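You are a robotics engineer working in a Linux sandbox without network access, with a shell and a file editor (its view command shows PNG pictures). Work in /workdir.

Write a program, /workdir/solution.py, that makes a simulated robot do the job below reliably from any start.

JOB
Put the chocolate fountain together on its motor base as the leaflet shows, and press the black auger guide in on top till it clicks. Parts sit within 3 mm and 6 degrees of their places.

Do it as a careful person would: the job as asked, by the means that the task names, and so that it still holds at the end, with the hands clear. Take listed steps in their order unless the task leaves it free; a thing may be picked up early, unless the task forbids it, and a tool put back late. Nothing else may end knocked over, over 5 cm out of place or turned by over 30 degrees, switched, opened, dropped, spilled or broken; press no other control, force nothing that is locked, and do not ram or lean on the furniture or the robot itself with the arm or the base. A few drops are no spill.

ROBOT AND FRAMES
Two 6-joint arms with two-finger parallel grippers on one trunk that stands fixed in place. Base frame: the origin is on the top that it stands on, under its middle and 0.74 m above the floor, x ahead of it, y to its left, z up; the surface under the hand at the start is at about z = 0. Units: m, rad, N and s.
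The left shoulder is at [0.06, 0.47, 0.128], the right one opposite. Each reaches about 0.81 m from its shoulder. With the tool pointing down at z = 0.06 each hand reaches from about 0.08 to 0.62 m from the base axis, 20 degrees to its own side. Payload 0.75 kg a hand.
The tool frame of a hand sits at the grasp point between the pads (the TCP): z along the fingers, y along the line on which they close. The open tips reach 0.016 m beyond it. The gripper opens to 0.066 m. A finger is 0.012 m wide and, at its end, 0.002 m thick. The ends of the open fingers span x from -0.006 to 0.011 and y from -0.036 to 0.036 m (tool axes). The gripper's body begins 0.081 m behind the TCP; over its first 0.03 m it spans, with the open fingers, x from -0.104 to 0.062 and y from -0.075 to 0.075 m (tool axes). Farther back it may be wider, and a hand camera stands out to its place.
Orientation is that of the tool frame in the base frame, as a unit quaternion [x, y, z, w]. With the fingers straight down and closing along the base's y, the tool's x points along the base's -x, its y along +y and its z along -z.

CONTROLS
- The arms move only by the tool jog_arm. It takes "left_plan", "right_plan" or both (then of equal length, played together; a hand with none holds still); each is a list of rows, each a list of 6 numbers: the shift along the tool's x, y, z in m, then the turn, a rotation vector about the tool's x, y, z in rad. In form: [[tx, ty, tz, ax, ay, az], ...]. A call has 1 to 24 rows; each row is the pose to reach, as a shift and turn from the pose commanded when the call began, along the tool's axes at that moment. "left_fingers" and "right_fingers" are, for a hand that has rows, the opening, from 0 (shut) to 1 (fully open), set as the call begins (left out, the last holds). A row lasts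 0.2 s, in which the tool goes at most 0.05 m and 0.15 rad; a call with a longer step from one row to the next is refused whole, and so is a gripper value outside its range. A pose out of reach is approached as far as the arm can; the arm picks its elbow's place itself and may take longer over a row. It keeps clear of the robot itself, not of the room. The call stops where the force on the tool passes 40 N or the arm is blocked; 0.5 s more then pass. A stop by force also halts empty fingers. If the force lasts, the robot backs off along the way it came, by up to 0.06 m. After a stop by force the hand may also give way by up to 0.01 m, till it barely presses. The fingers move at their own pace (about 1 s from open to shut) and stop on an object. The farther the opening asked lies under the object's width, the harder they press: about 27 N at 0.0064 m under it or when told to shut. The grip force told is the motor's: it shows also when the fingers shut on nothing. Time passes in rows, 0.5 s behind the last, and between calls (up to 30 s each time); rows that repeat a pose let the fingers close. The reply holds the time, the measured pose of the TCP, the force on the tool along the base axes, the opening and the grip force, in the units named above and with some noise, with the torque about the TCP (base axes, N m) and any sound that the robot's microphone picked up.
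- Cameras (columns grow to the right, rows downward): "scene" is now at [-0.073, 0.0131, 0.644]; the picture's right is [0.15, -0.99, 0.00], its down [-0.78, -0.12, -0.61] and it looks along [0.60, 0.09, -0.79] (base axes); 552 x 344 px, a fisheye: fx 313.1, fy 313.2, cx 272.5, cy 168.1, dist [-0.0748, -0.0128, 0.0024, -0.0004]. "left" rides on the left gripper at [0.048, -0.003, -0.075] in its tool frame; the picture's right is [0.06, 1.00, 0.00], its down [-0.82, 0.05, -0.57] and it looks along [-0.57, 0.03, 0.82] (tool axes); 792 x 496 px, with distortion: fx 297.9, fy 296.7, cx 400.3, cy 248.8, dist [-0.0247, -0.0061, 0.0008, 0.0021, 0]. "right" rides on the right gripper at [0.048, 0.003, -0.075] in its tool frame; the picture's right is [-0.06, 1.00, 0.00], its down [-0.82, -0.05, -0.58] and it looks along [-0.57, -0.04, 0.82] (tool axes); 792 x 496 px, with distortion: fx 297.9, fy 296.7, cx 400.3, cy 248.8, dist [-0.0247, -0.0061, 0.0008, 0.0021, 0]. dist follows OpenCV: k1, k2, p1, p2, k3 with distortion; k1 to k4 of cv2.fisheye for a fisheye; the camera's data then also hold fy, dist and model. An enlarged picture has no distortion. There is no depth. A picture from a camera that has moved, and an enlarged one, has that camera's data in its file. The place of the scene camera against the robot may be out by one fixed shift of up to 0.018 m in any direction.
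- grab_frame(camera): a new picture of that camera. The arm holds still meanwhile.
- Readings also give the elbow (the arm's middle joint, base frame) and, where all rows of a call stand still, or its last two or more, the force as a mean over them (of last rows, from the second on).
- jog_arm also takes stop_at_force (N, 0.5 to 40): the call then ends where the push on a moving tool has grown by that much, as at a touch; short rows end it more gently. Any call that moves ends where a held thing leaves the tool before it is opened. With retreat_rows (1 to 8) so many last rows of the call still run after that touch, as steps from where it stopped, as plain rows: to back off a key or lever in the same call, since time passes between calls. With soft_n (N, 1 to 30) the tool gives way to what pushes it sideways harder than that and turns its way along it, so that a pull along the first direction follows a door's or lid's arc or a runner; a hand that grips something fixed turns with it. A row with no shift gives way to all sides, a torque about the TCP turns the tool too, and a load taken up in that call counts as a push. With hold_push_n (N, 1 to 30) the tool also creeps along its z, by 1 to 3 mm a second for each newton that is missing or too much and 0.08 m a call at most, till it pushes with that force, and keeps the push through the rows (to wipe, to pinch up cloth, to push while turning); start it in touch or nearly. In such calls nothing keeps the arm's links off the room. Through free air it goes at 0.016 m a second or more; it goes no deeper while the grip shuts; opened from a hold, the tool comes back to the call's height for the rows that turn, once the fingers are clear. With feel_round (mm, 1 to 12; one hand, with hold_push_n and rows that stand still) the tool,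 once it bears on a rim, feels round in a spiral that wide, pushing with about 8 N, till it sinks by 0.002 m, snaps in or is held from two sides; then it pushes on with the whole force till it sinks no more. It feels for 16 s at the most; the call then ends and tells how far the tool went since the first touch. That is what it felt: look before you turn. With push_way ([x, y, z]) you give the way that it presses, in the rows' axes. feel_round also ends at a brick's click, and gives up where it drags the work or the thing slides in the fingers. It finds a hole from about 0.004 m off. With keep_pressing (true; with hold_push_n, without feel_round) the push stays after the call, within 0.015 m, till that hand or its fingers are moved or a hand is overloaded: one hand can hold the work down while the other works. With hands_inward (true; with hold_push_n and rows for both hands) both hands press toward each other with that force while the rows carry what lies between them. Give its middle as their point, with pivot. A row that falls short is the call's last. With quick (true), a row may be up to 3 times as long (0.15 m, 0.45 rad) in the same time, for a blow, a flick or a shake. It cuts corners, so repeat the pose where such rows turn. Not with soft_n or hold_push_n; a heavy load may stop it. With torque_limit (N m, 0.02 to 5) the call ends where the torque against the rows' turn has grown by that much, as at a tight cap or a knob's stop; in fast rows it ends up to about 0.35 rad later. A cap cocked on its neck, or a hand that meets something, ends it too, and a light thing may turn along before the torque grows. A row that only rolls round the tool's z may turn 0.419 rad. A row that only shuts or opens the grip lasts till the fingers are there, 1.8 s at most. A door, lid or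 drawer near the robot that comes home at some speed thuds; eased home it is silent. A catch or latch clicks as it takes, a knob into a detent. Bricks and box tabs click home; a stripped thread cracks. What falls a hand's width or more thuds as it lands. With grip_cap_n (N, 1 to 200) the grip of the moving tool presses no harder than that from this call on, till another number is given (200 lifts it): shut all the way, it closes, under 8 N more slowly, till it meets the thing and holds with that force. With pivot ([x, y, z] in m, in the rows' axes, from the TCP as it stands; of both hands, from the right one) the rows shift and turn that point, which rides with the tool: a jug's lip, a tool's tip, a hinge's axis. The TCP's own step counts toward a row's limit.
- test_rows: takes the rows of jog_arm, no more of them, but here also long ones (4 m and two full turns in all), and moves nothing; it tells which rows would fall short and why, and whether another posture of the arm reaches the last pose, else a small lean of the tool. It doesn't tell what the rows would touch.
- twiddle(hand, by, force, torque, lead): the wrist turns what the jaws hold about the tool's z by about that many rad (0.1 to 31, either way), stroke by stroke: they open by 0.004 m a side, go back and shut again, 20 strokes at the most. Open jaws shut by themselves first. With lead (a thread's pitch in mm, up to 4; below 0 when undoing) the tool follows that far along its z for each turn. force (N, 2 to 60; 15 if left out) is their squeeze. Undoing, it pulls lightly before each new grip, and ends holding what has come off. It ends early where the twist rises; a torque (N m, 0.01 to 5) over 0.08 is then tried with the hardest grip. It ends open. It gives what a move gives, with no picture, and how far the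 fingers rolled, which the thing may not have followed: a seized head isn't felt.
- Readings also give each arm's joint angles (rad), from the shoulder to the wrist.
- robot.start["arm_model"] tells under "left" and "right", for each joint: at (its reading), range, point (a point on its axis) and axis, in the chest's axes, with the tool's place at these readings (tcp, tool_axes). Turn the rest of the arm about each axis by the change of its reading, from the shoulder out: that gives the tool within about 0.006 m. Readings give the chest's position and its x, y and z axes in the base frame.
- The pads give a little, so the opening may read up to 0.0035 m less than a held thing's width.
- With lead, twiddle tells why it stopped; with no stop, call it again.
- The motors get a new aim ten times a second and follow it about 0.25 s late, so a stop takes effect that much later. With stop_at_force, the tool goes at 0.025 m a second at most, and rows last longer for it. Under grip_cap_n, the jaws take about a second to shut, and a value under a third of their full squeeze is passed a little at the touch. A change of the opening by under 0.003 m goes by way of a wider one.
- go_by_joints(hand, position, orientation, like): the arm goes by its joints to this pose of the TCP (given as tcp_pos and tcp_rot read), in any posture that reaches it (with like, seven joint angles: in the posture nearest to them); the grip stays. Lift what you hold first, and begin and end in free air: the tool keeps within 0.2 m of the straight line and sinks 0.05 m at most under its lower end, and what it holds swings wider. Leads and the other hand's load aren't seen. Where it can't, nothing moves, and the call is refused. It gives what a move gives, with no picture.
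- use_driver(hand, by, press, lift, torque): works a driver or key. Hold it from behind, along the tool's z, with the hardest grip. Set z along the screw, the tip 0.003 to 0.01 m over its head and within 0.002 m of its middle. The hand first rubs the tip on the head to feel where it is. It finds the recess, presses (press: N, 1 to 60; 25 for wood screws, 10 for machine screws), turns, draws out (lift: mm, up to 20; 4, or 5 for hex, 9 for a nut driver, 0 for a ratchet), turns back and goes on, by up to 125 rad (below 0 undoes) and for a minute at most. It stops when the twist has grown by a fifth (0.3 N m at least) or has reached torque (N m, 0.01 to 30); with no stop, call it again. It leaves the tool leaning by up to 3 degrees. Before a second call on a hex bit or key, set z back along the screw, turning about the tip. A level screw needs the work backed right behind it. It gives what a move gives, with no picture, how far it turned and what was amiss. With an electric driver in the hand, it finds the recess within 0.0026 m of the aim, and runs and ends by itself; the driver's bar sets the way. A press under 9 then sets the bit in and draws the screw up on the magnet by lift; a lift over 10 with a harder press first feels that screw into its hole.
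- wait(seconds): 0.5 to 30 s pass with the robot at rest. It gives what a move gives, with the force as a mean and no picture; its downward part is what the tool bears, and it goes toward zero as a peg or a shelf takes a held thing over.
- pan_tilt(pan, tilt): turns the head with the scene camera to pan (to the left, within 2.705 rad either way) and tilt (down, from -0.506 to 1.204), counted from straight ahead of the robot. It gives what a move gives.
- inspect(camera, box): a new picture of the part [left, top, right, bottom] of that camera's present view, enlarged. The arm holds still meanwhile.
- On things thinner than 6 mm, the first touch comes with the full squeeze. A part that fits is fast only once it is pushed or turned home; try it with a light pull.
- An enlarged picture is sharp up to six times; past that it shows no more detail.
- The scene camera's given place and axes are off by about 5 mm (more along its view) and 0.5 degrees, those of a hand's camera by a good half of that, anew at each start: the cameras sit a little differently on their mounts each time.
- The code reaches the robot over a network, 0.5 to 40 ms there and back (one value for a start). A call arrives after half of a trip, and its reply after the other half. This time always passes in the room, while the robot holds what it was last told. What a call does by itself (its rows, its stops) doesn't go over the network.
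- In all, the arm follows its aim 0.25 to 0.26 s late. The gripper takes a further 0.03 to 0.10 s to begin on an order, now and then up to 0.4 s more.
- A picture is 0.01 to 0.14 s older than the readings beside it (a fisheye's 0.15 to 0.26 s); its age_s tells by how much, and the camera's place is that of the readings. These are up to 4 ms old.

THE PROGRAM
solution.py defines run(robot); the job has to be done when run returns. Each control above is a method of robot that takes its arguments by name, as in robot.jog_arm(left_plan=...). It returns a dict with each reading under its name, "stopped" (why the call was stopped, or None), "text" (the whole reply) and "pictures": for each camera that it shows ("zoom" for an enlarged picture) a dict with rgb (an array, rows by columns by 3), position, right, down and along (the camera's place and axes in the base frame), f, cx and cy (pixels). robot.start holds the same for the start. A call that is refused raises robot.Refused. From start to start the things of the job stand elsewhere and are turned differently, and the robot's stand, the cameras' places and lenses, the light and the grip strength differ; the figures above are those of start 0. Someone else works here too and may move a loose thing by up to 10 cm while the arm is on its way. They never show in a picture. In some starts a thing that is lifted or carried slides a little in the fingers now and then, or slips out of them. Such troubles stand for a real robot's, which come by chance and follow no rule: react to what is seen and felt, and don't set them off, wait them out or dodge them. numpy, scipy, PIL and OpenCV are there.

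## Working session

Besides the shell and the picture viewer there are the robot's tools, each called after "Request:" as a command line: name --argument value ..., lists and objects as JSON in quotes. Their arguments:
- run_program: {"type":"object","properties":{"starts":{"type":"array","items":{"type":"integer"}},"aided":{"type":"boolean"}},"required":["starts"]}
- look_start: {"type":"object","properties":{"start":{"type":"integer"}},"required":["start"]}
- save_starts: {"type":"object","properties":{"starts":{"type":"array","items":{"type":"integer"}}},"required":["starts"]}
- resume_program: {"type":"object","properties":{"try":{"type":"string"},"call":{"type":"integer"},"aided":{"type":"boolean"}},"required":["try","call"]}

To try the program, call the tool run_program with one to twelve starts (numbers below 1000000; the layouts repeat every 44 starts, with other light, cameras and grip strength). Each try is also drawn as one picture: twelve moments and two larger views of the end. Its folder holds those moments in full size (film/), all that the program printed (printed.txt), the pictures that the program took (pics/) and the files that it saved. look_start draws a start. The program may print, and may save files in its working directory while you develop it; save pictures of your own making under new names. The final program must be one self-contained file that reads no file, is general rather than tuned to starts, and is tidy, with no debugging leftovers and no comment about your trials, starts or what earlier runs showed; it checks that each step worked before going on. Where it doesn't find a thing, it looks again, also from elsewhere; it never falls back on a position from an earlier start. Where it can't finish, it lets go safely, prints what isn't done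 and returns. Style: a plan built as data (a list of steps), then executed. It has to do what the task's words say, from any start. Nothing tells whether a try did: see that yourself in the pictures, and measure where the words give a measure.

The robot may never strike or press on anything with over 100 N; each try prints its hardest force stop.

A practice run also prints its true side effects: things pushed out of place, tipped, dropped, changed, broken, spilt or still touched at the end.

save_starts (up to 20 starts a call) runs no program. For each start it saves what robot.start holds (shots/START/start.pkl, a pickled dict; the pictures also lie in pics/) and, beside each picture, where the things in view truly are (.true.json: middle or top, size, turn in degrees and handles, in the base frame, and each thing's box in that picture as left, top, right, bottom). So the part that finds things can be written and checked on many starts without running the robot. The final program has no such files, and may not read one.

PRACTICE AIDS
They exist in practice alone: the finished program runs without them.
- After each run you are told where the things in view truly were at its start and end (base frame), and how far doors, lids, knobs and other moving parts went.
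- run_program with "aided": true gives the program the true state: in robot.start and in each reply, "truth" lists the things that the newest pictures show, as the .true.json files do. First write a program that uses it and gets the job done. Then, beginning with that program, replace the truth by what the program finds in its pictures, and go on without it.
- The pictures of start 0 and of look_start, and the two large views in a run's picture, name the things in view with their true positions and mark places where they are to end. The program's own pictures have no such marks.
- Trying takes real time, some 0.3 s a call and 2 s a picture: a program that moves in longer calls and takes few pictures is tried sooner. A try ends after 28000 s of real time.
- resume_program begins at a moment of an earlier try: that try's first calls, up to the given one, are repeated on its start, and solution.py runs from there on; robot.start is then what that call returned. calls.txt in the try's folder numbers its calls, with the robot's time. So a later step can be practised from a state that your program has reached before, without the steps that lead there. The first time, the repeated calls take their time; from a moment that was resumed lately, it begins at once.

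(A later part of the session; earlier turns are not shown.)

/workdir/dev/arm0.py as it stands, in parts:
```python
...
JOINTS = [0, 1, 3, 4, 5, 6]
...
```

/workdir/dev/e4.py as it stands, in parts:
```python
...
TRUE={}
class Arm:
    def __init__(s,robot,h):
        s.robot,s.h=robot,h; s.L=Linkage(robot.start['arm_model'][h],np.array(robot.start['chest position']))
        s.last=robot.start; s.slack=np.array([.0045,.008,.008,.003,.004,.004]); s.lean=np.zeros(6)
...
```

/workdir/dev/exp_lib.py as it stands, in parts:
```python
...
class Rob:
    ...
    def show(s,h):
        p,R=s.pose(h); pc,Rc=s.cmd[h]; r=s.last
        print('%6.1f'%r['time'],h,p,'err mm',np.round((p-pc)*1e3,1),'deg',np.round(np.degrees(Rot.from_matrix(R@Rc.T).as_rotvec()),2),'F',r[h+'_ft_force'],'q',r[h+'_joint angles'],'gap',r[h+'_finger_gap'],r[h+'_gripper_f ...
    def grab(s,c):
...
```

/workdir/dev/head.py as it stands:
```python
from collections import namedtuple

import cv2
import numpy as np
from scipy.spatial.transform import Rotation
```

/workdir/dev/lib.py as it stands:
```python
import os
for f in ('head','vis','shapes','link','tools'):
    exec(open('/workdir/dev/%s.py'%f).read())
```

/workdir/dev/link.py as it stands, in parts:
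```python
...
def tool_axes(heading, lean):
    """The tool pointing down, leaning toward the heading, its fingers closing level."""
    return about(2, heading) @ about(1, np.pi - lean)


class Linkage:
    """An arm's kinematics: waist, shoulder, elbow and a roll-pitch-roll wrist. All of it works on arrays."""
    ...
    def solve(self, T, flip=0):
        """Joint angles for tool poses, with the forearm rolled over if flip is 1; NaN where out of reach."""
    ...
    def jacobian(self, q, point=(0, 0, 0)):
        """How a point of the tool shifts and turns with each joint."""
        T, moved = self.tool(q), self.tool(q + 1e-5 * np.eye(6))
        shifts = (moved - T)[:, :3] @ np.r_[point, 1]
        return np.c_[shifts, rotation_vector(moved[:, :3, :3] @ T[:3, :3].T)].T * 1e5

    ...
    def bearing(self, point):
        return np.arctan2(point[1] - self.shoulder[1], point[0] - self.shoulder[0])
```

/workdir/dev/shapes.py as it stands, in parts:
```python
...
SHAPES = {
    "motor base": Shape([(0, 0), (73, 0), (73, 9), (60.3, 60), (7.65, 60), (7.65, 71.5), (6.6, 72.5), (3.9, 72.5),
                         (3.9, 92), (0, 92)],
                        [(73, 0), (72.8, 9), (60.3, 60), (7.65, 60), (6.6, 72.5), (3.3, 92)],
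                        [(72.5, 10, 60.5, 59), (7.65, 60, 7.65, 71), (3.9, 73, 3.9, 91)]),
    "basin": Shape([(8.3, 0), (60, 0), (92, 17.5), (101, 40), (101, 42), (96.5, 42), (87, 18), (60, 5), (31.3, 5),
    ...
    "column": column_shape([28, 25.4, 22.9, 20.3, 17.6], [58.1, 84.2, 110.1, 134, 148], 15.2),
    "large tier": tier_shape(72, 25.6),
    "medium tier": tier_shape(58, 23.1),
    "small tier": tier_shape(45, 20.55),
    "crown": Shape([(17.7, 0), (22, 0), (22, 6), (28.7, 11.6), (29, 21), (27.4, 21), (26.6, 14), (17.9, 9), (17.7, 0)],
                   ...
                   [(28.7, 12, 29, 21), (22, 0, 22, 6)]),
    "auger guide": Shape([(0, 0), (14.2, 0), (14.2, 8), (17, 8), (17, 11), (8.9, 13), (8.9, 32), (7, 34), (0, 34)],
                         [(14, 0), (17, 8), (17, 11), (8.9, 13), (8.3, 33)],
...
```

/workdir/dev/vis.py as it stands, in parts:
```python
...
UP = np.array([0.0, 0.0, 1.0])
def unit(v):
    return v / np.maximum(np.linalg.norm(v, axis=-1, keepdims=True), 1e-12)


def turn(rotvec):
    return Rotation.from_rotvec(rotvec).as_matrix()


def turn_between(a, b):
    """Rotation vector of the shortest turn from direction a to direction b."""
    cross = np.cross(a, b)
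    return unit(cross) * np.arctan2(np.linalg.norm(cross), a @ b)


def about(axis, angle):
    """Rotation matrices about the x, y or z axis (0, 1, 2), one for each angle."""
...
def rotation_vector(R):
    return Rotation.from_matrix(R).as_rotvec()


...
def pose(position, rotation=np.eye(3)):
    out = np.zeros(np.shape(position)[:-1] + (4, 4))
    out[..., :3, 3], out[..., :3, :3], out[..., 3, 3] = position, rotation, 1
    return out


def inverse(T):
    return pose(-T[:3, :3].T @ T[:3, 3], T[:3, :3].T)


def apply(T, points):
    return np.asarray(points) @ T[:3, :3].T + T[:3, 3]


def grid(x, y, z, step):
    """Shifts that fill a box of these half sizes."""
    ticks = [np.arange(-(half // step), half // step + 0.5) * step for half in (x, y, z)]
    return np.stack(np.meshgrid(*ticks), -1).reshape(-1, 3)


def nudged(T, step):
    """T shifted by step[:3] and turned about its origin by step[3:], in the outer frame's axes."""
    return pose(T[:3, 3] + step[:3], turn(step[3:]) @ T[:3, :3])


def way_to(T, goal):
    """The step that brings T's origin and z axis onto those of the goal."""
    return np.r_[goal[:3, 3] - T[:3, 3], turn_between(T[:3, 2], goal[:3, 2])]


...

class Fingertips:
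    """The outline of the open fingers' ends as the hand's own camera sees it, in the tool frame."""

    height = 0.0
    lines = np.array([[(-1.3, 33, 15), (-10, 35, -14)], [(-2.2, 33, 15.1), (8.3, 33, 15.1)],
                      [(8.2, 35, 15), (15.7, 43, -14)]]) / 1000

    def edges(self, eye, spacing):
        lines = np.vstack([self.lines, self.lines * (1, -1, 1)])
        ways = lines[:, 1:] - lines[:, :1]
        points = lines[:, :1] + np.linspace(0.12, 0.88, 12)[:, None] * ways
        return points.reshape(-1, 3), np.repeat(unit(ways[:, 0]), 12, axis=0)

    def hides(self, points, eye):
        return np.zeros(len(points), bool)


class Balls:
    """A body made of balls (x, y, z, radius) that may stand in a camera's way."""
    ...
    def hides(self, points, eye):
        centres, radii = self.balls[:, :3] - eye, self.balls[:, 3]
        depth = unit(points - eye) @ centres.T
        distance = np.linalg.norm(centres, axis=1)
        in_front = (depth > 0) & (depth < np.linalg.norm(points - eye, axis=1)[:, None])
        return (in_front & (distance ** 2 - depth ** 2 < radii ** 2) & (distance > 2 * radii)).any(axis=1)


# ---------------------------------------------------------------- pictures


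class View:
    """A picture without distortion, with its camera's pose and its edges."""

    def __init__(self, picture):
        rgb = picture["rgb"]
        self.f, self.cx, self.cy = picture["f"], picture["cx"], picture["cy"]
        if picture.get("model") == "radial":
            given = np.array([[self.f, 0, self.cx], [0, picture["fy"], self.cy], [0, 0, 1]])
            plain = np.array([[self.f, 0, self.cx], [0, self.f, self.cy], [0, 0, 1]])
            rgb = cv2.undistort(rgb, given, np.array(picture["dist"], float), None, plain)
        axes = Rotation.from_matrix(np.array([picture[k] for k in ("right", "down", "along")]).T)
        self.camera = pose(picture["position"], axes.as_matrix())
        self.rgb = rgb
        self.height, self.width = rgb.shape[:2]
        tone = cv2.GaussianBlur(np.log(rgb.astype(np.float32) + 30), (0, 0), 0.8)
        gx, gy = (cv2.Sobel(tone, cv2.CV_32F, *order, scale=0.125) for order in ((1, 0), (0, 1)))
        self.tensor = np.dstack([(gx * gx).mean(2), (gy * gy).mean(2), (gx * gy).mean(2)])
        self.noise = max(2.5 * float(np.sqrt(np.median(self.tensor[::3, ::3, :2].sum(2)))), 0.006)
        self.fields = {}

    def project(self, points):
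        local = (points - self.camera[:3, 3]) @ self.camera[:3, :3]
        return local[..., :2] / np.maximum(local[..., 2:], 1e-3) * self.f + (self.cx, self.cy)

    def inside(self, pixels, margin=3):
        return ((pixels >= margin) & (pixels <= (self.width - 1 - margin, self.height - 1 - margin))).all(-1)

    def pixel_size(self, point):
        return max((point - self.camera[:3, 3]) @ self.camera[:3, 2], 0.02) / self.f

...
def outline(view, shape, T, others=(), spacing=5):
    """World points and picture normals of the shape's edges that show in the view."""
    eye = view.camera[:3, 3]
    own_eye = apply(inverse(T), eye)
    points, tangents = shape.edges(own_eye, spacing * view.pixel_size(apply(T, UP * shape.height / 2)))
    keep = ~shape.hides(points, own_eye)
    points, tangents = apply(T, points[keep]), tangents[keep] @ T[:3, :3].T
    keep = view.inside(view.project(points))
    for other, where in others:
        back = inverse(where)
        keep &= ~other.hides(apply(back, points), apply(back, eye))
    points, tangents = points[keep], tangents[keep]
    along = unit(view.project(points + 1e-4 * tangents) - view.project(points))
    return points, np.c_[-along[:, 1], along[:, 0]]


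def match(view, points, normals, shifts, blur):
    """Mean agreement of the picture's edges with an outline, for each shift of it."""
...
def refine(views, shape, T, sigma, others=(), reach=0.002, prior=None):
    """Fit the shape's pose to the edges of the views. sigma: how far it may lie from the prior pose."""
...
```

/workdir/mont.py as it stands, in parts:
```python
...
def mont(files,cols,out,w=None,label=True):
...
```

```bash
cd /workdir
python3 - <<'E'
s=open('/workdir/dev/vis.py').read()
s=s.replace('''class Fingertips:''','''class Stack:
    """Several shapes, each at its pose in one frame, taken as one body."""

    def __init__(self, members):
        self.members = members
        self.height = max(T[2, 3] + shape.height for shape, T in members)
        self.radius = max(shape.radius for shape, _ in members)

    def edges(self, eye, spacing):
        found = [(T, *shape.edges(apply(inverse(T), eye), spacing)) for shape, T in self.members]
        return np.vstack([apply(T, p) for T, p, _ in found]), np.vstack([t @ T[:3, :3].T for T, _, t in found])

    def hides(self, points, eye):
        return hidden_by(self.members, points, eye)


class Fingertips:''')
s=s.replace('''        return (in_front & (distance ** 2 - depth ** 2 < radii ** 2) & (distance > 2 * radii)).any(axis=1)
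''','''        return (in_front & (distance ** 2 - depth ** 2 < radii ** 2) & (distance > 2 * radii)).any(axis=1)


def hidden_by(bodies, points, eye):
    """Which points are hidden from eye by any of the (shape, pose) pairs."""
    hidden = np.zeros(len(points), bool)
    for shape, T in bodies:
        back = inverse(T)
        hidden[~hidden] = shape.hides(apply(back, points[~hidden]), apply(back, eye))
    return hidden
''')
s=s.replace('''    keep = view.inside(view.project(points))
    for other, where in others:
        back = inverse(where)
        keep &= ~other.hides(apply(back, points), apply(back, eye))
''','''    keep = view.inside(view.project(points)) & ~hidden_by(others, points, eye)
''')
a=s.index('class View:'); b=s.index('        self.height, self.width = rgb.shape[:2]')
s=s[:a]+'''def camera_pose(picture):
    axes = Rotation.from_matrix(np.array([picture[k] for k in ("right", "down", "along")]).T)
    return pose(picture["position"], axes.as_matrix())


def joined(pictures, f):
    """One picture of focal length f made of enlarged pictures from one camera."""
    corners = [(np.array([(0, 0), p["rgb"].shape[1::-1]]) - (p["cx"], p["cy"])) * f / p["f"] for p in pictures]
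    low, high = np.vstack(corners).min(0), np.vstack(corners).max(0)
    size = tuple(int(n) for n in high - low)
    total, weight = np.zeros(size[::-1] + (3,), np.float32), np.full(size[::-1], 1e-6, np.float32)
    for picture, (corner, _) in zip(pictures, corners):
        rgb, scale = picture["rgb"].astype(np.float32), f / picture["f"]
        warp = np.c_[np.eye(2) * scale, corner - low]
        fade = np.outer(np.hanning(rgb.shape[0]), np.hanning(rgb.shape[1])).astype(np.float32) + 1e-3
        share = cv2.warpAffine(fade, warp, size)
        total += cv2.warpAffine(cv2.GaussianBlur(rgb, (0, 0), 0.4 / scale), warp, size) * share[..., None]
        weight += share
    return dict(pictures[0], rgb=total / weight[..., None], f=f, cx=-low[0], cy=-low[1])


class View:
    """An enlarged picture with its camera's pose and its edges."""

    def __init__(self, picture, camera):
        self.rgb = rgb = picture["rgb"]
        self.f, self.cx, self.cy = picture["f"], picture["cx"], picture["cy"]
        self.camera = camera
'''+s[b:]
s=s.replace("float(np.sqrt(np.median(self.tensor[::3, ::3, :2].sum(2))))","float(np.sqrt(np.median(self.tensor[rgb.any(axis=2), :2].sum(1))))")
s+='''

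def peaks(views, shape, T, shifts, step, others, count):
    """The shifts of T at which the shape's outline agrees best with the views, as (score, pose)."""
    scores = np.zeros(len(shifts))
    for view in views:
        size = view.pixel_size(apply(T, UP * shape.height / 2))
        points, normals = outline(view, shape, T, others, max(7, step / size))
        if len(points) >= 6:
            scores += match(view, points, normals, shifts, 0.55 * step / size)
    found = []
    for _ in range(count):
        best = scores.argmax()
        found.append((scores[best], pose(T[:3, 3] + shifts[best], T[:3, :3])))
        scores[np.linalg.norm(shifts - shifts[best], axis=1) < 2.5 * step] = -1
    return found


def best_fit(views, shape, candidates, sigma, others, reach, count):
    """Refine the most promising (score, pose) candidates and keep the best of them."""
    starts = [T for _, T in sorted(candidates, key=lambda candidate: -candidate[0])[:count]]
    fits = [refine(views, shape, T, sigma, others, reach) for T in starts]
    best = int(np.argmax([fit.score for fit in fits]))
    return refine(views, shape, fits[best].pose, sigma, others, 0.001, starts[best])


def seek(views, shape, starts, half, sigma, others=()):
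    """The best fit of the shape within a box of these half sizes around any of the starting poses."""
    step = max(max(half) / 9, 0.0007)
    shifts = grid(*half, step)
    candidates = [peak for T in starts for peak in peaks(views, shape, T, shifts, step, others, 2)]
    return best_fit(views, shape, candidates, sigma, others, step + 0.001, 2 + len(starts) // 3)
'''
open('/workdir/dev/vis.py','w').write(s)
E
cat > dev/arm.py <<'E'


class Trouble(Exception):
    """Something went wrong that a new try may mend."""


class Arm:
    """One arm: its readings, what the cameras have shown of their errors, and its moves."""

    ERROR_SIZE = np.array([0.02, 0.015, 0.015, 0.05, 0.03, 0.05, 0.008, 0.008])
    ERROR_DRIFT = np.array([0.002, 0.005, 0.005, 0.015, 0.01, 0.01, 0.001, 0.001])

    def __init__(self, robot, side):
        self.robot, self.side = robot, side
        model, chest = robot.start["arm_model"][side], np.array(robot.start["chest position"])
        self.nominal, self.linkage = Linkage(model, chest), Linkage(model, chest)
        self.offsets = np.zeros(6)
        self.doubt = np.diag(self.ERROR_SIZE ** 2)
        self.slack = np.array([0.002, 0.005, 0.005, 0.003, 0.003, 0.003])
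        self.lag = np.zeros(6)
        self.read(robot.start)
        self.corrected_at = self.q
        self.mount = inverse(self.nominal.tool(self.q)) @ camera_pose(robot.start["pictures"][side])
        self.mount_error = np.eye(4)

    def read(self, reply):
        """Take the joint angles from a reply, refined by the finer reading of the tool's pose."""
        def reading(name):
            return np.array(reply[f"{self.side}_{name}"])

        q = reading("joint angles")[JOINTS] * self.nominal.signs
        T = self.nominal.tool(q)
        R = Rotation.from_quat(reading("tcp_rot")).as_matrix()
        miss = np.r_[reading("tcp_pos") - T[:3, 3], rotation_vector(R @ T[:3, :3].T)]
        weights = np.repeat([20.0, 1.0], 3)
        J = self.nominal.jacobian(q) * weights[:, None]
        self.q = q + np.linalg.solve(J.T @ J + np.eye(6), J.T @ (miss * weights))
        self.gap, self.force = float(reading("finger_gap")), reading("ft_force")

    @property
    def joints(self):
        return self.q + self.offsets

    @property
    def tool(self):
        return self.linkage.tool(self.joints)

    def balls(self):
        return self.linkage.balls(self.joints, self.gap)

    def true_camera(self, given):
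        """The best knowledge of the hand camera's pose, from the pose that its picture gives."""
        return self.tool @ inverse(self.mount_error) @ inverse(self.nominal.tool(self.q)) @ given

    def correct(self, local, true, noise):
        """Learn the arm's errors from the true origin and axis of a frame given in the tool's frame."""
        travel = min(1.0, 0.1 + np.linalg.norm(self.q - self.corrected_at))
        self.doubt = self.doubt + np.diag((travel * self.ERROR_DRIFT) ** 2)
        self.corrected_at = self.q
        J = np.c_[self.linkage.jacobian(self.joints, local[:3, 3])[:5], np.eye(5, 2)]
        gain = self.doubt @ J.T @ np.linalg.inv(J @ self.doubt @ J.T + np.diag(np.square(noise)))
        change = gain @ way_to(self.tool @ local, true)[:5]
        self.doubt = self.doubt - gain @ J @ self.doubt
        self.offsets = self.offsets + change[:6]
        self.linkage.shoulder = self.linkage.shoulder + np.r_[change[6:], 0]

    def jog(self, rows, fingers=None, **options):
        options[f"{self.side}_plan"] = np.asarray(rows, float).tolist()
        if fingers is not None:
            options[f"{self.side}_fingers"] = fingers
        reply = self.robot.jog_arm(**options)
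        self.read(reply)
        return reply

    def set_fingers(self, opening):
        return self.jog(np.zeros((2, 6)), opening)

    def paced(self, path, speed):
        """The joint path from here, cut into rows that go at this share of the travelling speed."""
        corners = [self.joints] + list(path)
        dense = np.vstack([np.linspace(a, b, 30, endpoint=False) for a, b in zip(corners, corners[1:])] + [path[-1]])
        T = self.linkage.tool(dense)
        turns = rotation_vector(T[1:, :3, :3] @ np.swapaxes(T[:-1, :3, :3], 1, 2))
        costs = np.max([np.linalg.norm(np.diff(T[:, :3, 3], axis=0), axis=1) / 0.035,
                        np.linalg.norm(turns, axis=1) / 0.095, abs(np.diff(dense, axis=0)).max(1) / 0.15], axis=0)
        along = np.r_[0, np.cumsum(costs)] / speed
        marks = np.linspace(0, along[-1], int(along[-1]) + 2)[1:]
        return np.array([np.interp(marks, along, joint) for joint in dense.T]).T

    def follow(self, path, speed=1.0, **options):
        """Go along a joint path, taking up the slack of each joint that turns back. Tells why it stopped, if it did."""
        aims, last, lag = [], self.joints, self.lag
        for q in self.paced(path, speed):
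            moving = abs(q - last) > 2e-4
            lag, last = np.where(moving, np.sign(q - last) * self.slack, lag), np.where(moving, q, last)
            aims.append(q - self.offsets + lag - self.lag)
        self.lag = lag
        poses = self.nominal.tool(np.array([self.q] + aims + [aims[-1]] * (1 + min(2, len(aims) // 3))))
        for first in range(0, len(poses) - 1, 24):
            rows = inverse(poses[first]) @ poses[first + 1:first + 25]
            reply = self.jog(np.c_[rows[:, :3, 3], rotation_vector(rows[:, :3, :3])], **options)
            if reply["stopped"]:
                self.lag = np.zeros(6)
                return reply["stopped"]
        return None

    def path_through(self, local, goals):
        """A joint path that takes a frame on the tool straight through the origins and axes of the goals."""
        q, path = self.joints, []
        weights = np.array([1, 1, 1, 0.15, 0.15, 0.03])
        for goal in goals:
            start = self.linkage.tool(q) @ local
            way = way_to(start, goal)
            count = int(np.linalg.norm(way * weights) / 0.01) + 1
            for aim in [nudged(start, way * k / count) for k in range(1, count + 1)]:
                for _ in range(3):
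                    J = self.linkage.jacobian(q, local[:3, 3]) * weights[:, None]
                    miss = way_to(self.linkage.tool(q) @ local, aim) * weights
                    q = q + np.linalg.solve(J.T @ J + 0.008 ** 2 * np.eye(6), J.T @ miss)
                path.append(q)
        return path

    def trim(self, local, goal, tolerance):
        """Bring a frame's origin onto the goal by the first three joints, learning their slack."""
        for _ in range(7):
            miss = goal[:3, 3] - (self.tool @ local)[:3, 3]
            step = np.r_[np.linalg.solve(self.linkage.jacobian(self.joints, local[:3, 3])[:3, :3], miss), 0, 0, 0]
            step[abs(step) < 3e-4] = 0
            if np.linalg.norm(miss) < tolerance or not step.any():
                return
            way, before, turned = np.sign(step), self.q, step * self.lag < 0
            self.follow([self.joints + step])
            short = (step - (self.q - before)) * way
            stuck = short > 0.75 * abs(step)
            self.slack = np.clip(self.slack + (turned | stuck) * np.clip(short / 2, -0.002, 0.001), 0.0005, 0.012)
            self.lag = np.where(turned & ~stuck, way * self.slack, self.lag)

    def bring(self, local, goal, tolerance=0.002, speed=0.5):
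        """Take a frame on the tool straight to the goal through free air."""
        stopped = self.follow(self.path_through(local, [goal]), speed)
        if stopped:
            raise Trouble(f"the {self.side} arm was stopped: {stopped}")
        self.trim(local, goal, tolerance)
E
cat > dev/room.py <<'E'


# ---------------------------------------------------------------- planning

LEANS = np.arange(-8, 9) * 0.14
HEADINGS = np.arange(-12, 12) * np.pi / 12
CLUTTER_HEIGHT = 0.065
SIDE_LIMIT = 0.575
Posture = namedtuple("Posture", "cost joints")


class Room:
    """What an arm has to keep clear of: upright cylinders, the other arm, and whatever surrounds the work area."""

    def __init__(self, cylinders, fence, other_arm):
        self.cylinders = np.array(cylinders, float)
        self.fence = fence
        self.other_arm = other_arm

    def beyond(self, points):
        """How far the points lie outside the work area, and how far of that is away from the robot."""
        outside = points[..., :2] @ self.fence[:, :2].T + self.fence[:, 2]
        return outside.max(-1), outside[..., self.fence[:, 0] > 0.7].max(-1, initial=-1)

    def gaps(self, points, width=0.0, skip=None):
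        """The distance from points, or level discs of this radius, to the nearest thing."""
        x, y, z = np.moveaxis(points[..., None, :3], -1, 0)
        cx, cy, radius, top = self.cylinders.T
        gaps = np.hypot(np.maximum(np.hypot(x - cx, y - cy) - radius - width, 0), np.maximum(z - top, 0))
        if skip is not None:
            gaps = np.where(skip, 1.0, gaps)
        outside, ahead = self.beyond(points)
        clutter = np.clip(CLUTTER_HEIGHT + 1.5 * (ahead + width - 0.02), CLUTTER_HEIGHT, 0.27)
        around = np.hypot(np.maximum(0.04 - outside - width, 0), np.maximum(points[..., 2] - clutter, 0))
        return np.min([gaps.min(-1), around, SIDE_LIMIT - abs(points[..., 1]) - width], axis=0)

    def clearances(self, linkage, q, gap=OPEN_GAP):
        """The room around each of the arm's balls. The fingers may touch what stands in line with the pads."""
        balls = linkage.balls(q, gap)
        pads = linkage.tool(q)[..., :2, :] @ np.r_[PADS, 1]
        skip = np.zeros(balls.shape[:-1] + (len(self.cylinders),), bool)
        skip[..., FINGERS, :] = np.linalg.norm(pads[..., None, None, :] - self.cylinders[:, :2], axis=-1) < 0.012
        skip[..., UPPER_ARM, :] = np.linalg.norm(self.cylinders[:, :2] - linkage.shoulder[:2], axis=1) < 0.03
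        room = np.minimum(self.gaps(balls, skip=skip), balls[..., 2] + 0.005)
        room[..., HAND] = np.minimum(room[..., HAND], ball_gaps(balls[..., HAND, :], balls[..., UPPER_ARM, :]) - 0.01)
        return np.minimum(room, ball_gaps(balls, self.other_arm) - 0.01) - balls[..., 3]

    def postures(self, linkage, point, rise):
        """For each lean, the best way to bring the pads down onto a point from so far above it."""
        R = tool_axes(linkage.bearing(point) + HEADINGS[:, None], LEANS[:, None, None])
        T = pose(point + np.linspace(rise, 0, 3)[:, None] * UP - R @ PADS, R)
        q = np.concatenate([linkage.solve(T, flip) for flip in (0, 1)], axis=1)
        low, high = linkage.limits
        knee = q[..., 2] - linkage.bend
        usable = (((q > low + 0.12) & (q < high - 0.12)).all((2, 3)) & (knee.min(2) > 0.38)
                  & (abs(np.diff(q, axis=2)).max((2, 3)) < 0.7))
        cost, good = np.full(usable.shape, np.inf), q[usable]
        if len(good):
            room = self.clearances(linkage, good).min((1, 2))
            cost[usable] = (0.4 * good[:, -1, 3] ** 2 + 0.2 * good[:, -1, 5] ** 2
                            + shortfall(abs(good[..., 4]).min(1), 0.35) + shortfall(knee[usable].min(1), 0.75)
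                            + np.where(room > 0.004, 1.5 * shortfall(room, 0.025), np.inf))
        best = cost.argmin(1)
        return Posture(cost.min(1), q[np.arange(len(LEANS)), best, 0])

    def route(self, linkage, start, goal, gap=OPEN_GAP, load=None):
        """The shortest clear joint path among some simple ones. load: the held part's frame and radius."""
        def room(q):
            around = self.clearances(linkage, q, gap)
            if load is None:
                return around
            T = linkage.tool(q) @ load[0]
            tilt = np.hypot(T[:, 0, 2], T[:, 1, 2])
            below = self.gaps(T[:, :3, 3] - UP * load[1] * tilt[:, None], load[1])
            inner = ball_gaps(T[:, None, :3, 3], np.vstack([self.other_arm]))[:, 0] - load[1]
            upper = ball_gaps(T[:, None, :3, 3], linkage.balls(q)[:, UPPER_ARM])[:, 0] - load[1]
            return np.c_[around, below, inner, upper, 0.1 * (T[:, 2, 2] - 0.5)]

        def raised(q, shoulder, elbow):
            pitch = q[4] + (q[1] + q[2] - shoulder - elbow) * np.cos(q[3])
            return np.clip([q[0], shoulder, elbow, q[3], pitch, q[5]], *(linkage.limits + [[0.1], [-0.1]]))

        def length(path):
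            return (abs(np.diff(path, axis=0)) * (1, 1, 1, 0.5, 0.5, 0.5)).max(1).sum()

        needed = np.minimum(room(np.array([start, goal])).min(0) - 0.003, 0.025)
        paths = [[start, goal]]
        for shoulder in np.arange(-0.8, 0.81, 0.16):
            for elbow in np.arange(0.8, 2.41, 0.2):
                first, middle, last = (raised(q, shoulder, elbow) for q in (start, (start + goal) / 2, goal))
                paths += [[start, *stops, goal] for stops in ([first], [middle], [last], [first, last])]
        for path in sorted(paths, key=length):
            legs = (np.linspace(a, b, int(length([a, b]) / 0.04) + 2) for a, b in zip(path, path[1:]))
            if all((room(leg) >= needed).all() for leg in legs):
                return path[1:]
        return None


def ball_gaps(points, balls):
    """The distance from each point to the surface of the nearest ball."""
    apart = np.linalg.norm(points[..., :, None, :3] - balls[..., None, :, :3], axis=-1)
    return (apart - balls[..., None, :, 3]).min(-1)


def shortfall(value, wanted):
    return np.maximum(0, 1 - value / wanted) ** 2
E
sed -i 's/^from scipy.spatial.transform import Rotation/from scipy.spatial import ConvexHull\nfrom scipy.spatial.transform import Rotation/' dev/head.py
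sed -i "s/'link'/'link','arm','room'/" dev/lib.py
cat > /tmp/a.py <<'E'
exec(open('/workdir/dev/lib.py').read())
import time
S=[pickle.load(open(f,'rb')) for f in sorted(glob.glob('/workdir/runs/006_start*/survey.pkl'))]
D=S[0]; print([(p['f'],p['cx'],p['cy'],p['rgb'].shape) for p in D['tiles']])
t=time.time(); J=joined(D['tiles'],800); v=View(J,camera_pose(J)); print(time.time()-t,J['rgb'].shape,v.noise)
mont([cv2.cvtColor(np.uint8(J['rgb']),cv2.COLOR_RGB2BGR)],1,'v/a.png',1100)
E
python3 /tmp/a.py
```

```text
[(591.3, 776.9, 427.6, (552, 552, 3)), (1043.6, 560.3, 467.9, (552, 552, 3)), (1107.8, 123.1, 469.9, (552, 552, 3)), (761.5, -194.0, 444.1, (552, 552, 3)), (539.5, 756.7, 61.4, (552, 552, 3)), (1006.0, 560.0, -5.9, (552, 552, 3)), (1059.9, 124.7, -6.9, (552, 552, 3)), (711.5, -181.0, 34.6, (552, 552, 3))]
0.612729549407959 (1306, 1946, 3) 0.012403404107317328
```

View /workdir/v/a.png

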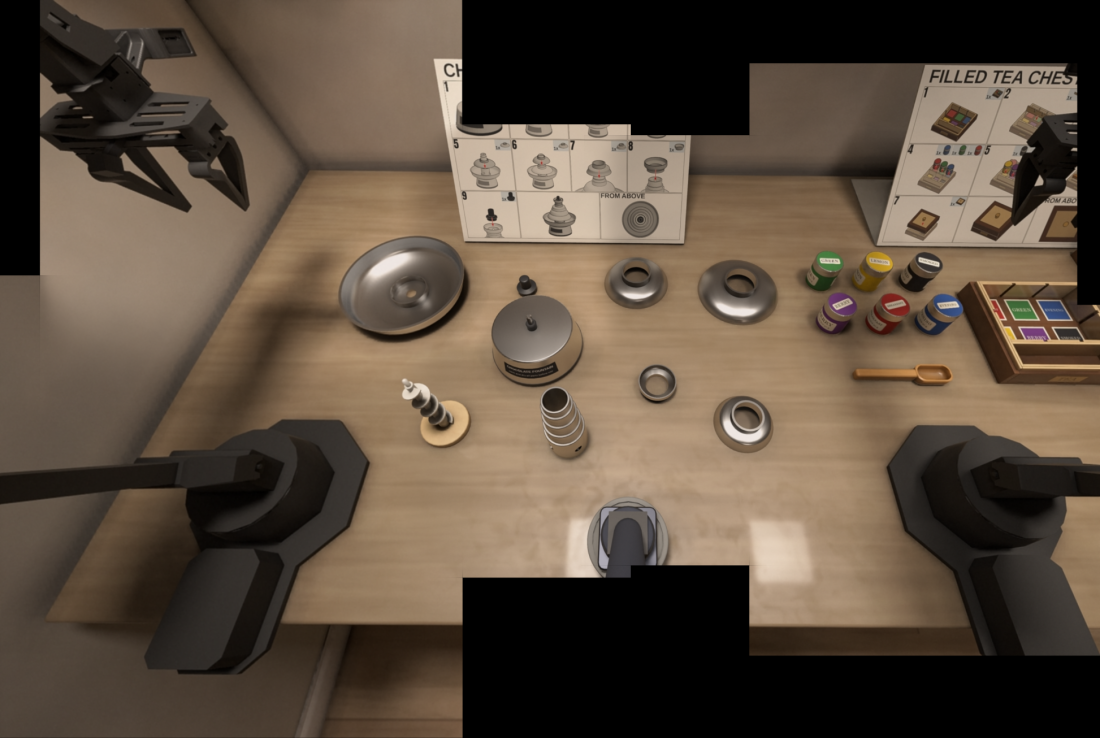

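```bash
cd /workdir; python3 - <<'E'
s=open('/workdir/dev/vis.py').read()
s=s.replace('''            scores += match(view, points, normals, shifts, 0.55 * step / size)
''','''            some = np.linspace(0, len(points) - 1, min(len(points), 130)).astype(int)
            scores += match(view, points[some], normals[some], shifts, 0.55 * step / size)
''')
open('/workdir/dev/vis.py','w').write(s)
E
cat > dev/cell.py <<'E'


# ---------------------------------------------------------------- looking

BASE = "motor base"
ON_TABLE = (0.004, 0.004, 0.0007, 0.004, 0.004, 0.2)
FREE = (0.01, 0.01, 0.01, 0.06, 0.06, 0.2)
SEEN = 0.42


def spun(T, shape):
    """T with each of the spins about its axis that the shape has to be tried at."""
    return [T @ pose(np.zeros(3), about(2, spin)) for spin in shape.spins]


def tilted(T, shape, angle):
    """T itself and T tilted by this angle to six sides, about the shape's middle."""
    middle = pose(UP * shape.height / 2)
    return [T] + [nudged(T @ middle, np.r_[0, 0, 0, about(2, k * np.pi / 3)[:, 0] * angle]) @ inverse(middle)
                  for k in range(6)]


def upright(T, height=0.0):
    """T stood upright at this height, keeping its spin."""
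    return pose(np.r_[T[:2, 3], height], turn(turn_between(T[:3, 2], UP)) @ T[:3, :3])


class Cell:
    """The robot with its cameras, and where the parts are known to be."""

    def __init__(self, robot):
        self.robot = robot
        self.arms = {side: Arm(robot, side) for side in ("left", "right")}
        self.lenses = dict(robot.start["pictures"])
        self.scene = camera_pose(self.lenses["scene"])
        self.fixes = {camera: np.eye(4) for camera in ("scene", "left", "right")}
        self.poses = {}
        self.tower = [BASE]
        self.fence = np.array([[1.0, 0.0, -0.5]])

    def other(self, arm):
        return self.arms["right" if arm.side == "left" else "left"]

    def camera(self, name):
        if name == "scene":
            return self.fixes[name] @ self.scene
        arm = self.arms[name]
        return self.fixes[name] @ arm.tool @ inverse(arm.mount_error) @ arm.mount

    def picture(self, name, box):
        reply = self.robot.inspect(camera=name, box=[int(round(edge)) for edge in box])
        for arm in self.arms.values():
            arm.read(reply)
        return reply["pictures"]["zoom"]

    def view(self, name, picture):
        given = camera_pose(picture)
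        return View(picture, self.fixes[name] @ (given if name == "scene" else self.arms[name].true_camera(given)))

    def look(self, name, shape, T, margin):
        """An enlarged view of the shape at T with a margin around it, or None if that is out of the picture."""
        lens = self.lenses[name]
        size = np.array(lens["rgb"].shape[1::-1])
        ring = about(2, np.arange(12) * np.pi / 6)[:, :, 0] * (shape.radius + margin)
        points = apply(inverse(self.camera(name)) @ T, np.vstack([ring - UP * margin,
                                                                  ring + UP * (shape.height + margin)]))
        angle = np.arctan2(np.linalg.norm(points[:, :2], axis=1), points[:, 2])
        bent = angle * (1 + lens["dist"][0] * angle ** 2) if name == "scene" else np.tan(np.minimum(angle, 1.3))
        pixels = unit(points[:, :2]) * bent[:, None] * lens["f"] + (lens["cx"], lens["cy"])
        low, high = np.maximum(pixels.min(0), 0), np.minimum(pixels.max(0), size)
        if (high - low < 12).any():
            return None
        middle, half = (low + high) / 2, np.maximum((high - low) / 2, size / 14)
        return self.view(name, self.picture(name, np.r_[np.maximum(middle - half, 0), np.minimum(middle + half, size)]))

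    def overview(self, name):
        """All that a camera shows of the table, put together from enlarged pictures."""
        if name == "scene":
            boxes = [(u - 75, v - 75, u + 75, v + 75) for u in (140, 265, 390) for v in (110, 235)]
        else:
            boxes = [(u, v, u + 416, v + 260) for u in (0, 376) for v in (0, 236)]
        return self.view(name, joined([self.picture(name, box) for box in boxes], 800 if name == "scene" else 550))

    def bodies(self, without=()):
        """All that may hide a part: the other parts and the arms."""
        return ([(Balls(arm.balls()), np.eye(4)) for arm in self.arms.values()]
                + [(SHAPES[name], T) for name, T in self.poses.items() if name not in without])

    def calibrate_hand(self, arm):
        """Find how the hand's camera sits on its mount, from where the open fingertips show."""
        picture = self.picture(arm.side, (200, 110, 600, 360))
        view = View(picture, inverse(arm.nominal.tool(arm.q)) @ camera_pose(picture))
        fit = seek([view], Fingertips(), [np.eye(4)], (0.009,) * 3, (0.004,) * 3 + (0.002,) * 3)
        if fit.score > SEEN:
            arm.mount_error = fit.pose
        return fit.score > SEEN

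    def candidates(self, view, name, heights=(0.0,), step=0.003):
        """Places on the table, free of other parts, where the part's outline shows best: (score, pose), best first."""
        shape, found = SHAPES[name], []
        shifts, others = grid(0.06, 0.06, 0, step), self.bodies([name])
        for x, y, z in itertools.product(np.arange(-0.06, 0.55, 0.12), np.arange(-0.42, 0.55, 0.12), heights):
            found += peaks([view], shape, pose([x, y, z]), shifts, step, [], 2)
        free = [(score, T) for score, T in found if all(
            np.linalg.norm(T[:2, 3] - where[:2, 3]) > shape.radius + SHAPES[other].radius - 0.035 * (other == "basin")
            for other, where in self.poses.items() if other != name)]
        fits = [refine([view], shape, T, ON_TABLE[:2] + (0.004,) + ON_TABLE[3:], others, step + 0.001)
                for _, T in sorted(free, key=lambda peak: -peak[0])[:8]]
        return sorted([(fit.score, fit.pose) for fit in fits if fit.count > 20], key=lambda fit: -fit[0])
E
sed -i 's/^from collections import namedtuple/import itertools\nfrom collections import namedtuple/' dev/head.py
sed -i "s/'room'/'room','cell'/" dev/lib.py
sed -i 's/^STAND = Shape(\(.*\))$/SHAPES["auger stand"] = Shape(\1)/' dev/shapes.py
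cat > /tmp/a.py <<'E'
exec(open('/workdir/dev/lib.py').read())
import time
class R: pass
for f in sorted(glob.glob('/workdir/runs/006_start*/survey.pkl')):
    D=pickle.load(open(f,'rb')); n=int(f.split('start')[1].split('/')[0]); r=R(); r.start=pickle.load(open('shots/%d/start.pkl'%n,'rb'))
    c=Cell(r)
    for a in c.arms.values(): a.q=a.nominal.solve(pose(a.nominal.shoulder+[.25,0,.17],tool_axes(0,0)))
    t=time.time(); v=c.view('scene',joined(D['tiles'],800)); out=[]
    for name in ('basin',BASE):
        C=c.candidates(v,name,(-.016,0,.016),.005)
        z=c.view('scene',D['parts'][TRUE[name]]); f=seek([z],SHAPES[name],[C[0][1]],(.012,)*3,(.02,.02,.02,.02,.02,1),c.bodies([name])); c.poses[name]=f.pose
        out.append('%s %.2f/%.2f z%.2f %s'%(name[:5],C[0][0],max([s for s,T in C if np.linalg.norm(T[:2,3]-C[0][1][:2,3])>.03]+[0]),f.score,np.round(np.r_[f.pose[2,3],f.pose[:2,2]]*1e3)))
    M=pose(np.mean([T[:3,3] for T in c.poses.values()],0),turn(turn_between(UP,unit(sum(T[:3,2] for T in c.poses.values())))))
    fix=upright(M)@inverse(M); c.fixes['scene']=fix; v.camera=fix@v.camera
    c.poses={k:fix@T for k,T in c.poses.items()}
    off=c.poses[BASE][:2,3]-D['truth'][TRUE[BASE]]['centre'][:2]
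    for name in ('large tier','medium tier','small tier','column','auger stand','crown','auger guide'):
        C=c.candidates(v,name); c.poses[name]=C[0][1]; tr=D['truth'][TRUE.get(name,name.replace(' stand',''))]['centre']
        out.append('%s %.2f/%.2f %s'%(name[:7],C[0][0],max([s for s,T in C if np.linalg.norm(T[:2,3]-C[0][1][:2,3])>.02]+[0]),np.round((C[0][1][:3,3]-np.r_[off+tr[:2],0])*1e3)))
    print(n,'%.1fs'%(time.time()-t),np.round(off*1e3),' | '.join(out))
E
python3 /tmp/a.py
```

```text
0 3.2s [2. 5.] basin 0.72/0.25 z0.72 [-2. -8. -9.] | motor 0.73/0.36 z0.75 [ -7. -10.  -6.] | large t 0.73/0.33 [-3.  1. -2.] | medium  0.77/0.36 [-3.  1. -2.] | small t 0.90/0.41 [-2.  2. -3.] | column 0.78/0.35 [ 2.  2. -6.] | auger s 0.89/0.65 [ 2.  1. -2.] | crown 0.69/0.50 [-2.  2. -2.] | auger g 0.70/0.53 [-2. -1. -0.]
1 3.1s [-1. -4.] basin 0.73/0.23 z0.70 [-13.   9.   4.] | motor 0.80/0.35 z0.76 [-14.   5.   6.] | large t 0.83/0.40 [ 2.  2. -3.] | medium  0.77/0.36 [ 1.  1. -2.] | small t 0.91/0.44 [ 2.  0. -3.] | column 0.78/0.24 [ 3.  1. -7.] | auger s 0.81/0.64 [ 1. -1. -3.] | crown 0.78/0.51 [ 2.  0. -1.] | auger g 0.67/0.54 [ 0. -1. -1.]
10 3.1s [ 7. -7.] basin 0.70/0.23 z0.64 [-1. -6.  3.] | motor 0.76/0.34 z0.70 [-0. -8.  0.] | large t 0.75/0.31 [-1.  1. -2.] | medium  0.76/0.36 [-2.  0. -1.] | small t 0.90/0.43 [-0.  2. -2.] | column 0.60/0.23 [ 2.  1. -3.] | auger s 0.89/0.64 [ 1. -0. -2.] | crown 0.69/0.50 [ 1.  1. -4.] | auger g 0.71/0.50 [-0.  1.  0.]
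17 3.1s [-9.  5.] basin 0.73/0.44 z0.70 [-19.  11.  -5.] | motor 0.81/0.35 z0.78 [-24.  18.  -4.] | large t 0.93/0.31 [-0.  1. -2.] | medium  0.78/0.40 [-1.  0. -1.] | small t 0.87/0.42 [-1.  1. -2.] | column 0.74/0.27 [ 0.  1. -4.] | auger s 0.87/0.66 [-0. -0. -1.] | crown 0.66/0.47 [-0. -0. -1.] | auger g 0.72/0.49 [-2. -0.  1.]
2 2.9s [-4. -6.] basin 0.74/0.00 z0.69 [-2.  1.  6.] | motor 0.74/0.35 z0.67 [-3. -5.  6.] | large t 0.75/0.31 [-1.  3. -0.] | medium  0.76/0.35 [-1.  2. -2.] | small t 0.92/0.44 [ 1.  1. -2.] | column 0.76/0.35 [ 3.  0. -6.] | auger s 0.83/0.66 [ 0. -1. -2.] | crown 0.67/0.46 [ 0.  1. -2.] | auger g 0.68/0.50 [-1.  1.  0.]
21 2.8s [8. 7.] basin 0.75/0.23 z0.71 [ 6. -9. -2.] | motor 0.76/0.33 z0.75 [  2. -12.   0.] | large t 0.70/0.33 [-2.  2. -0.] | medium  0.81/0.36 [-1.  0. -2.] | small t 0.82/0.43 [-1.  1. -2.] | column 0.79/0.23 [ 1.  0. -7.] | auger s 0.90/0.65 [-1. -1. -2.] | crown 0.69/0.49 [-0.  0. -2.] | auger g 0.70/0.52 [-1.  1. -0.]
5 2.8s [1. 3.] basin 0.75/0.23 z0.73 [-1. -3. -0.] | motor 0.77/0.38 z0.77 [-4. -7. -1.] | large t 0.80/0.40 [-0.  3. -1.] | medium  0.80/0.37 [ 0.  2. -2.] | small t 0.89/0.42 [ 1.  2. -2.] | column 0.79/0.23 [ 1.  1. -7.] | auger s 0.86/0.66 [-0. -1. -3.] | crown 0.79/0.48 [ 1.  1. -2.] | auger g 0.70/0.52 [-0.  2.  1.]
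8 3.0s [-2. -5.] basin 0.75/0.40 z0.76 [-9.  5.  4.] | motor 0.83/0.36 z0.84 [-13.  15.   6.] | large t 0.76/0.35 [-1.  1. -1.] | medium  0.79/0.38 [-0. -1. -1.] | small t 0.91/0.42 [-0. -0. -1.] | column 0.64/0.38 [ 0. -1. -2.] | auger s 0.91/0.66 [ 0. -0. -1.] | crown 0.72/0.50 [ 1. -0. -4.] | auger g 0.71/0.50 [-0.  0.  0.]
```

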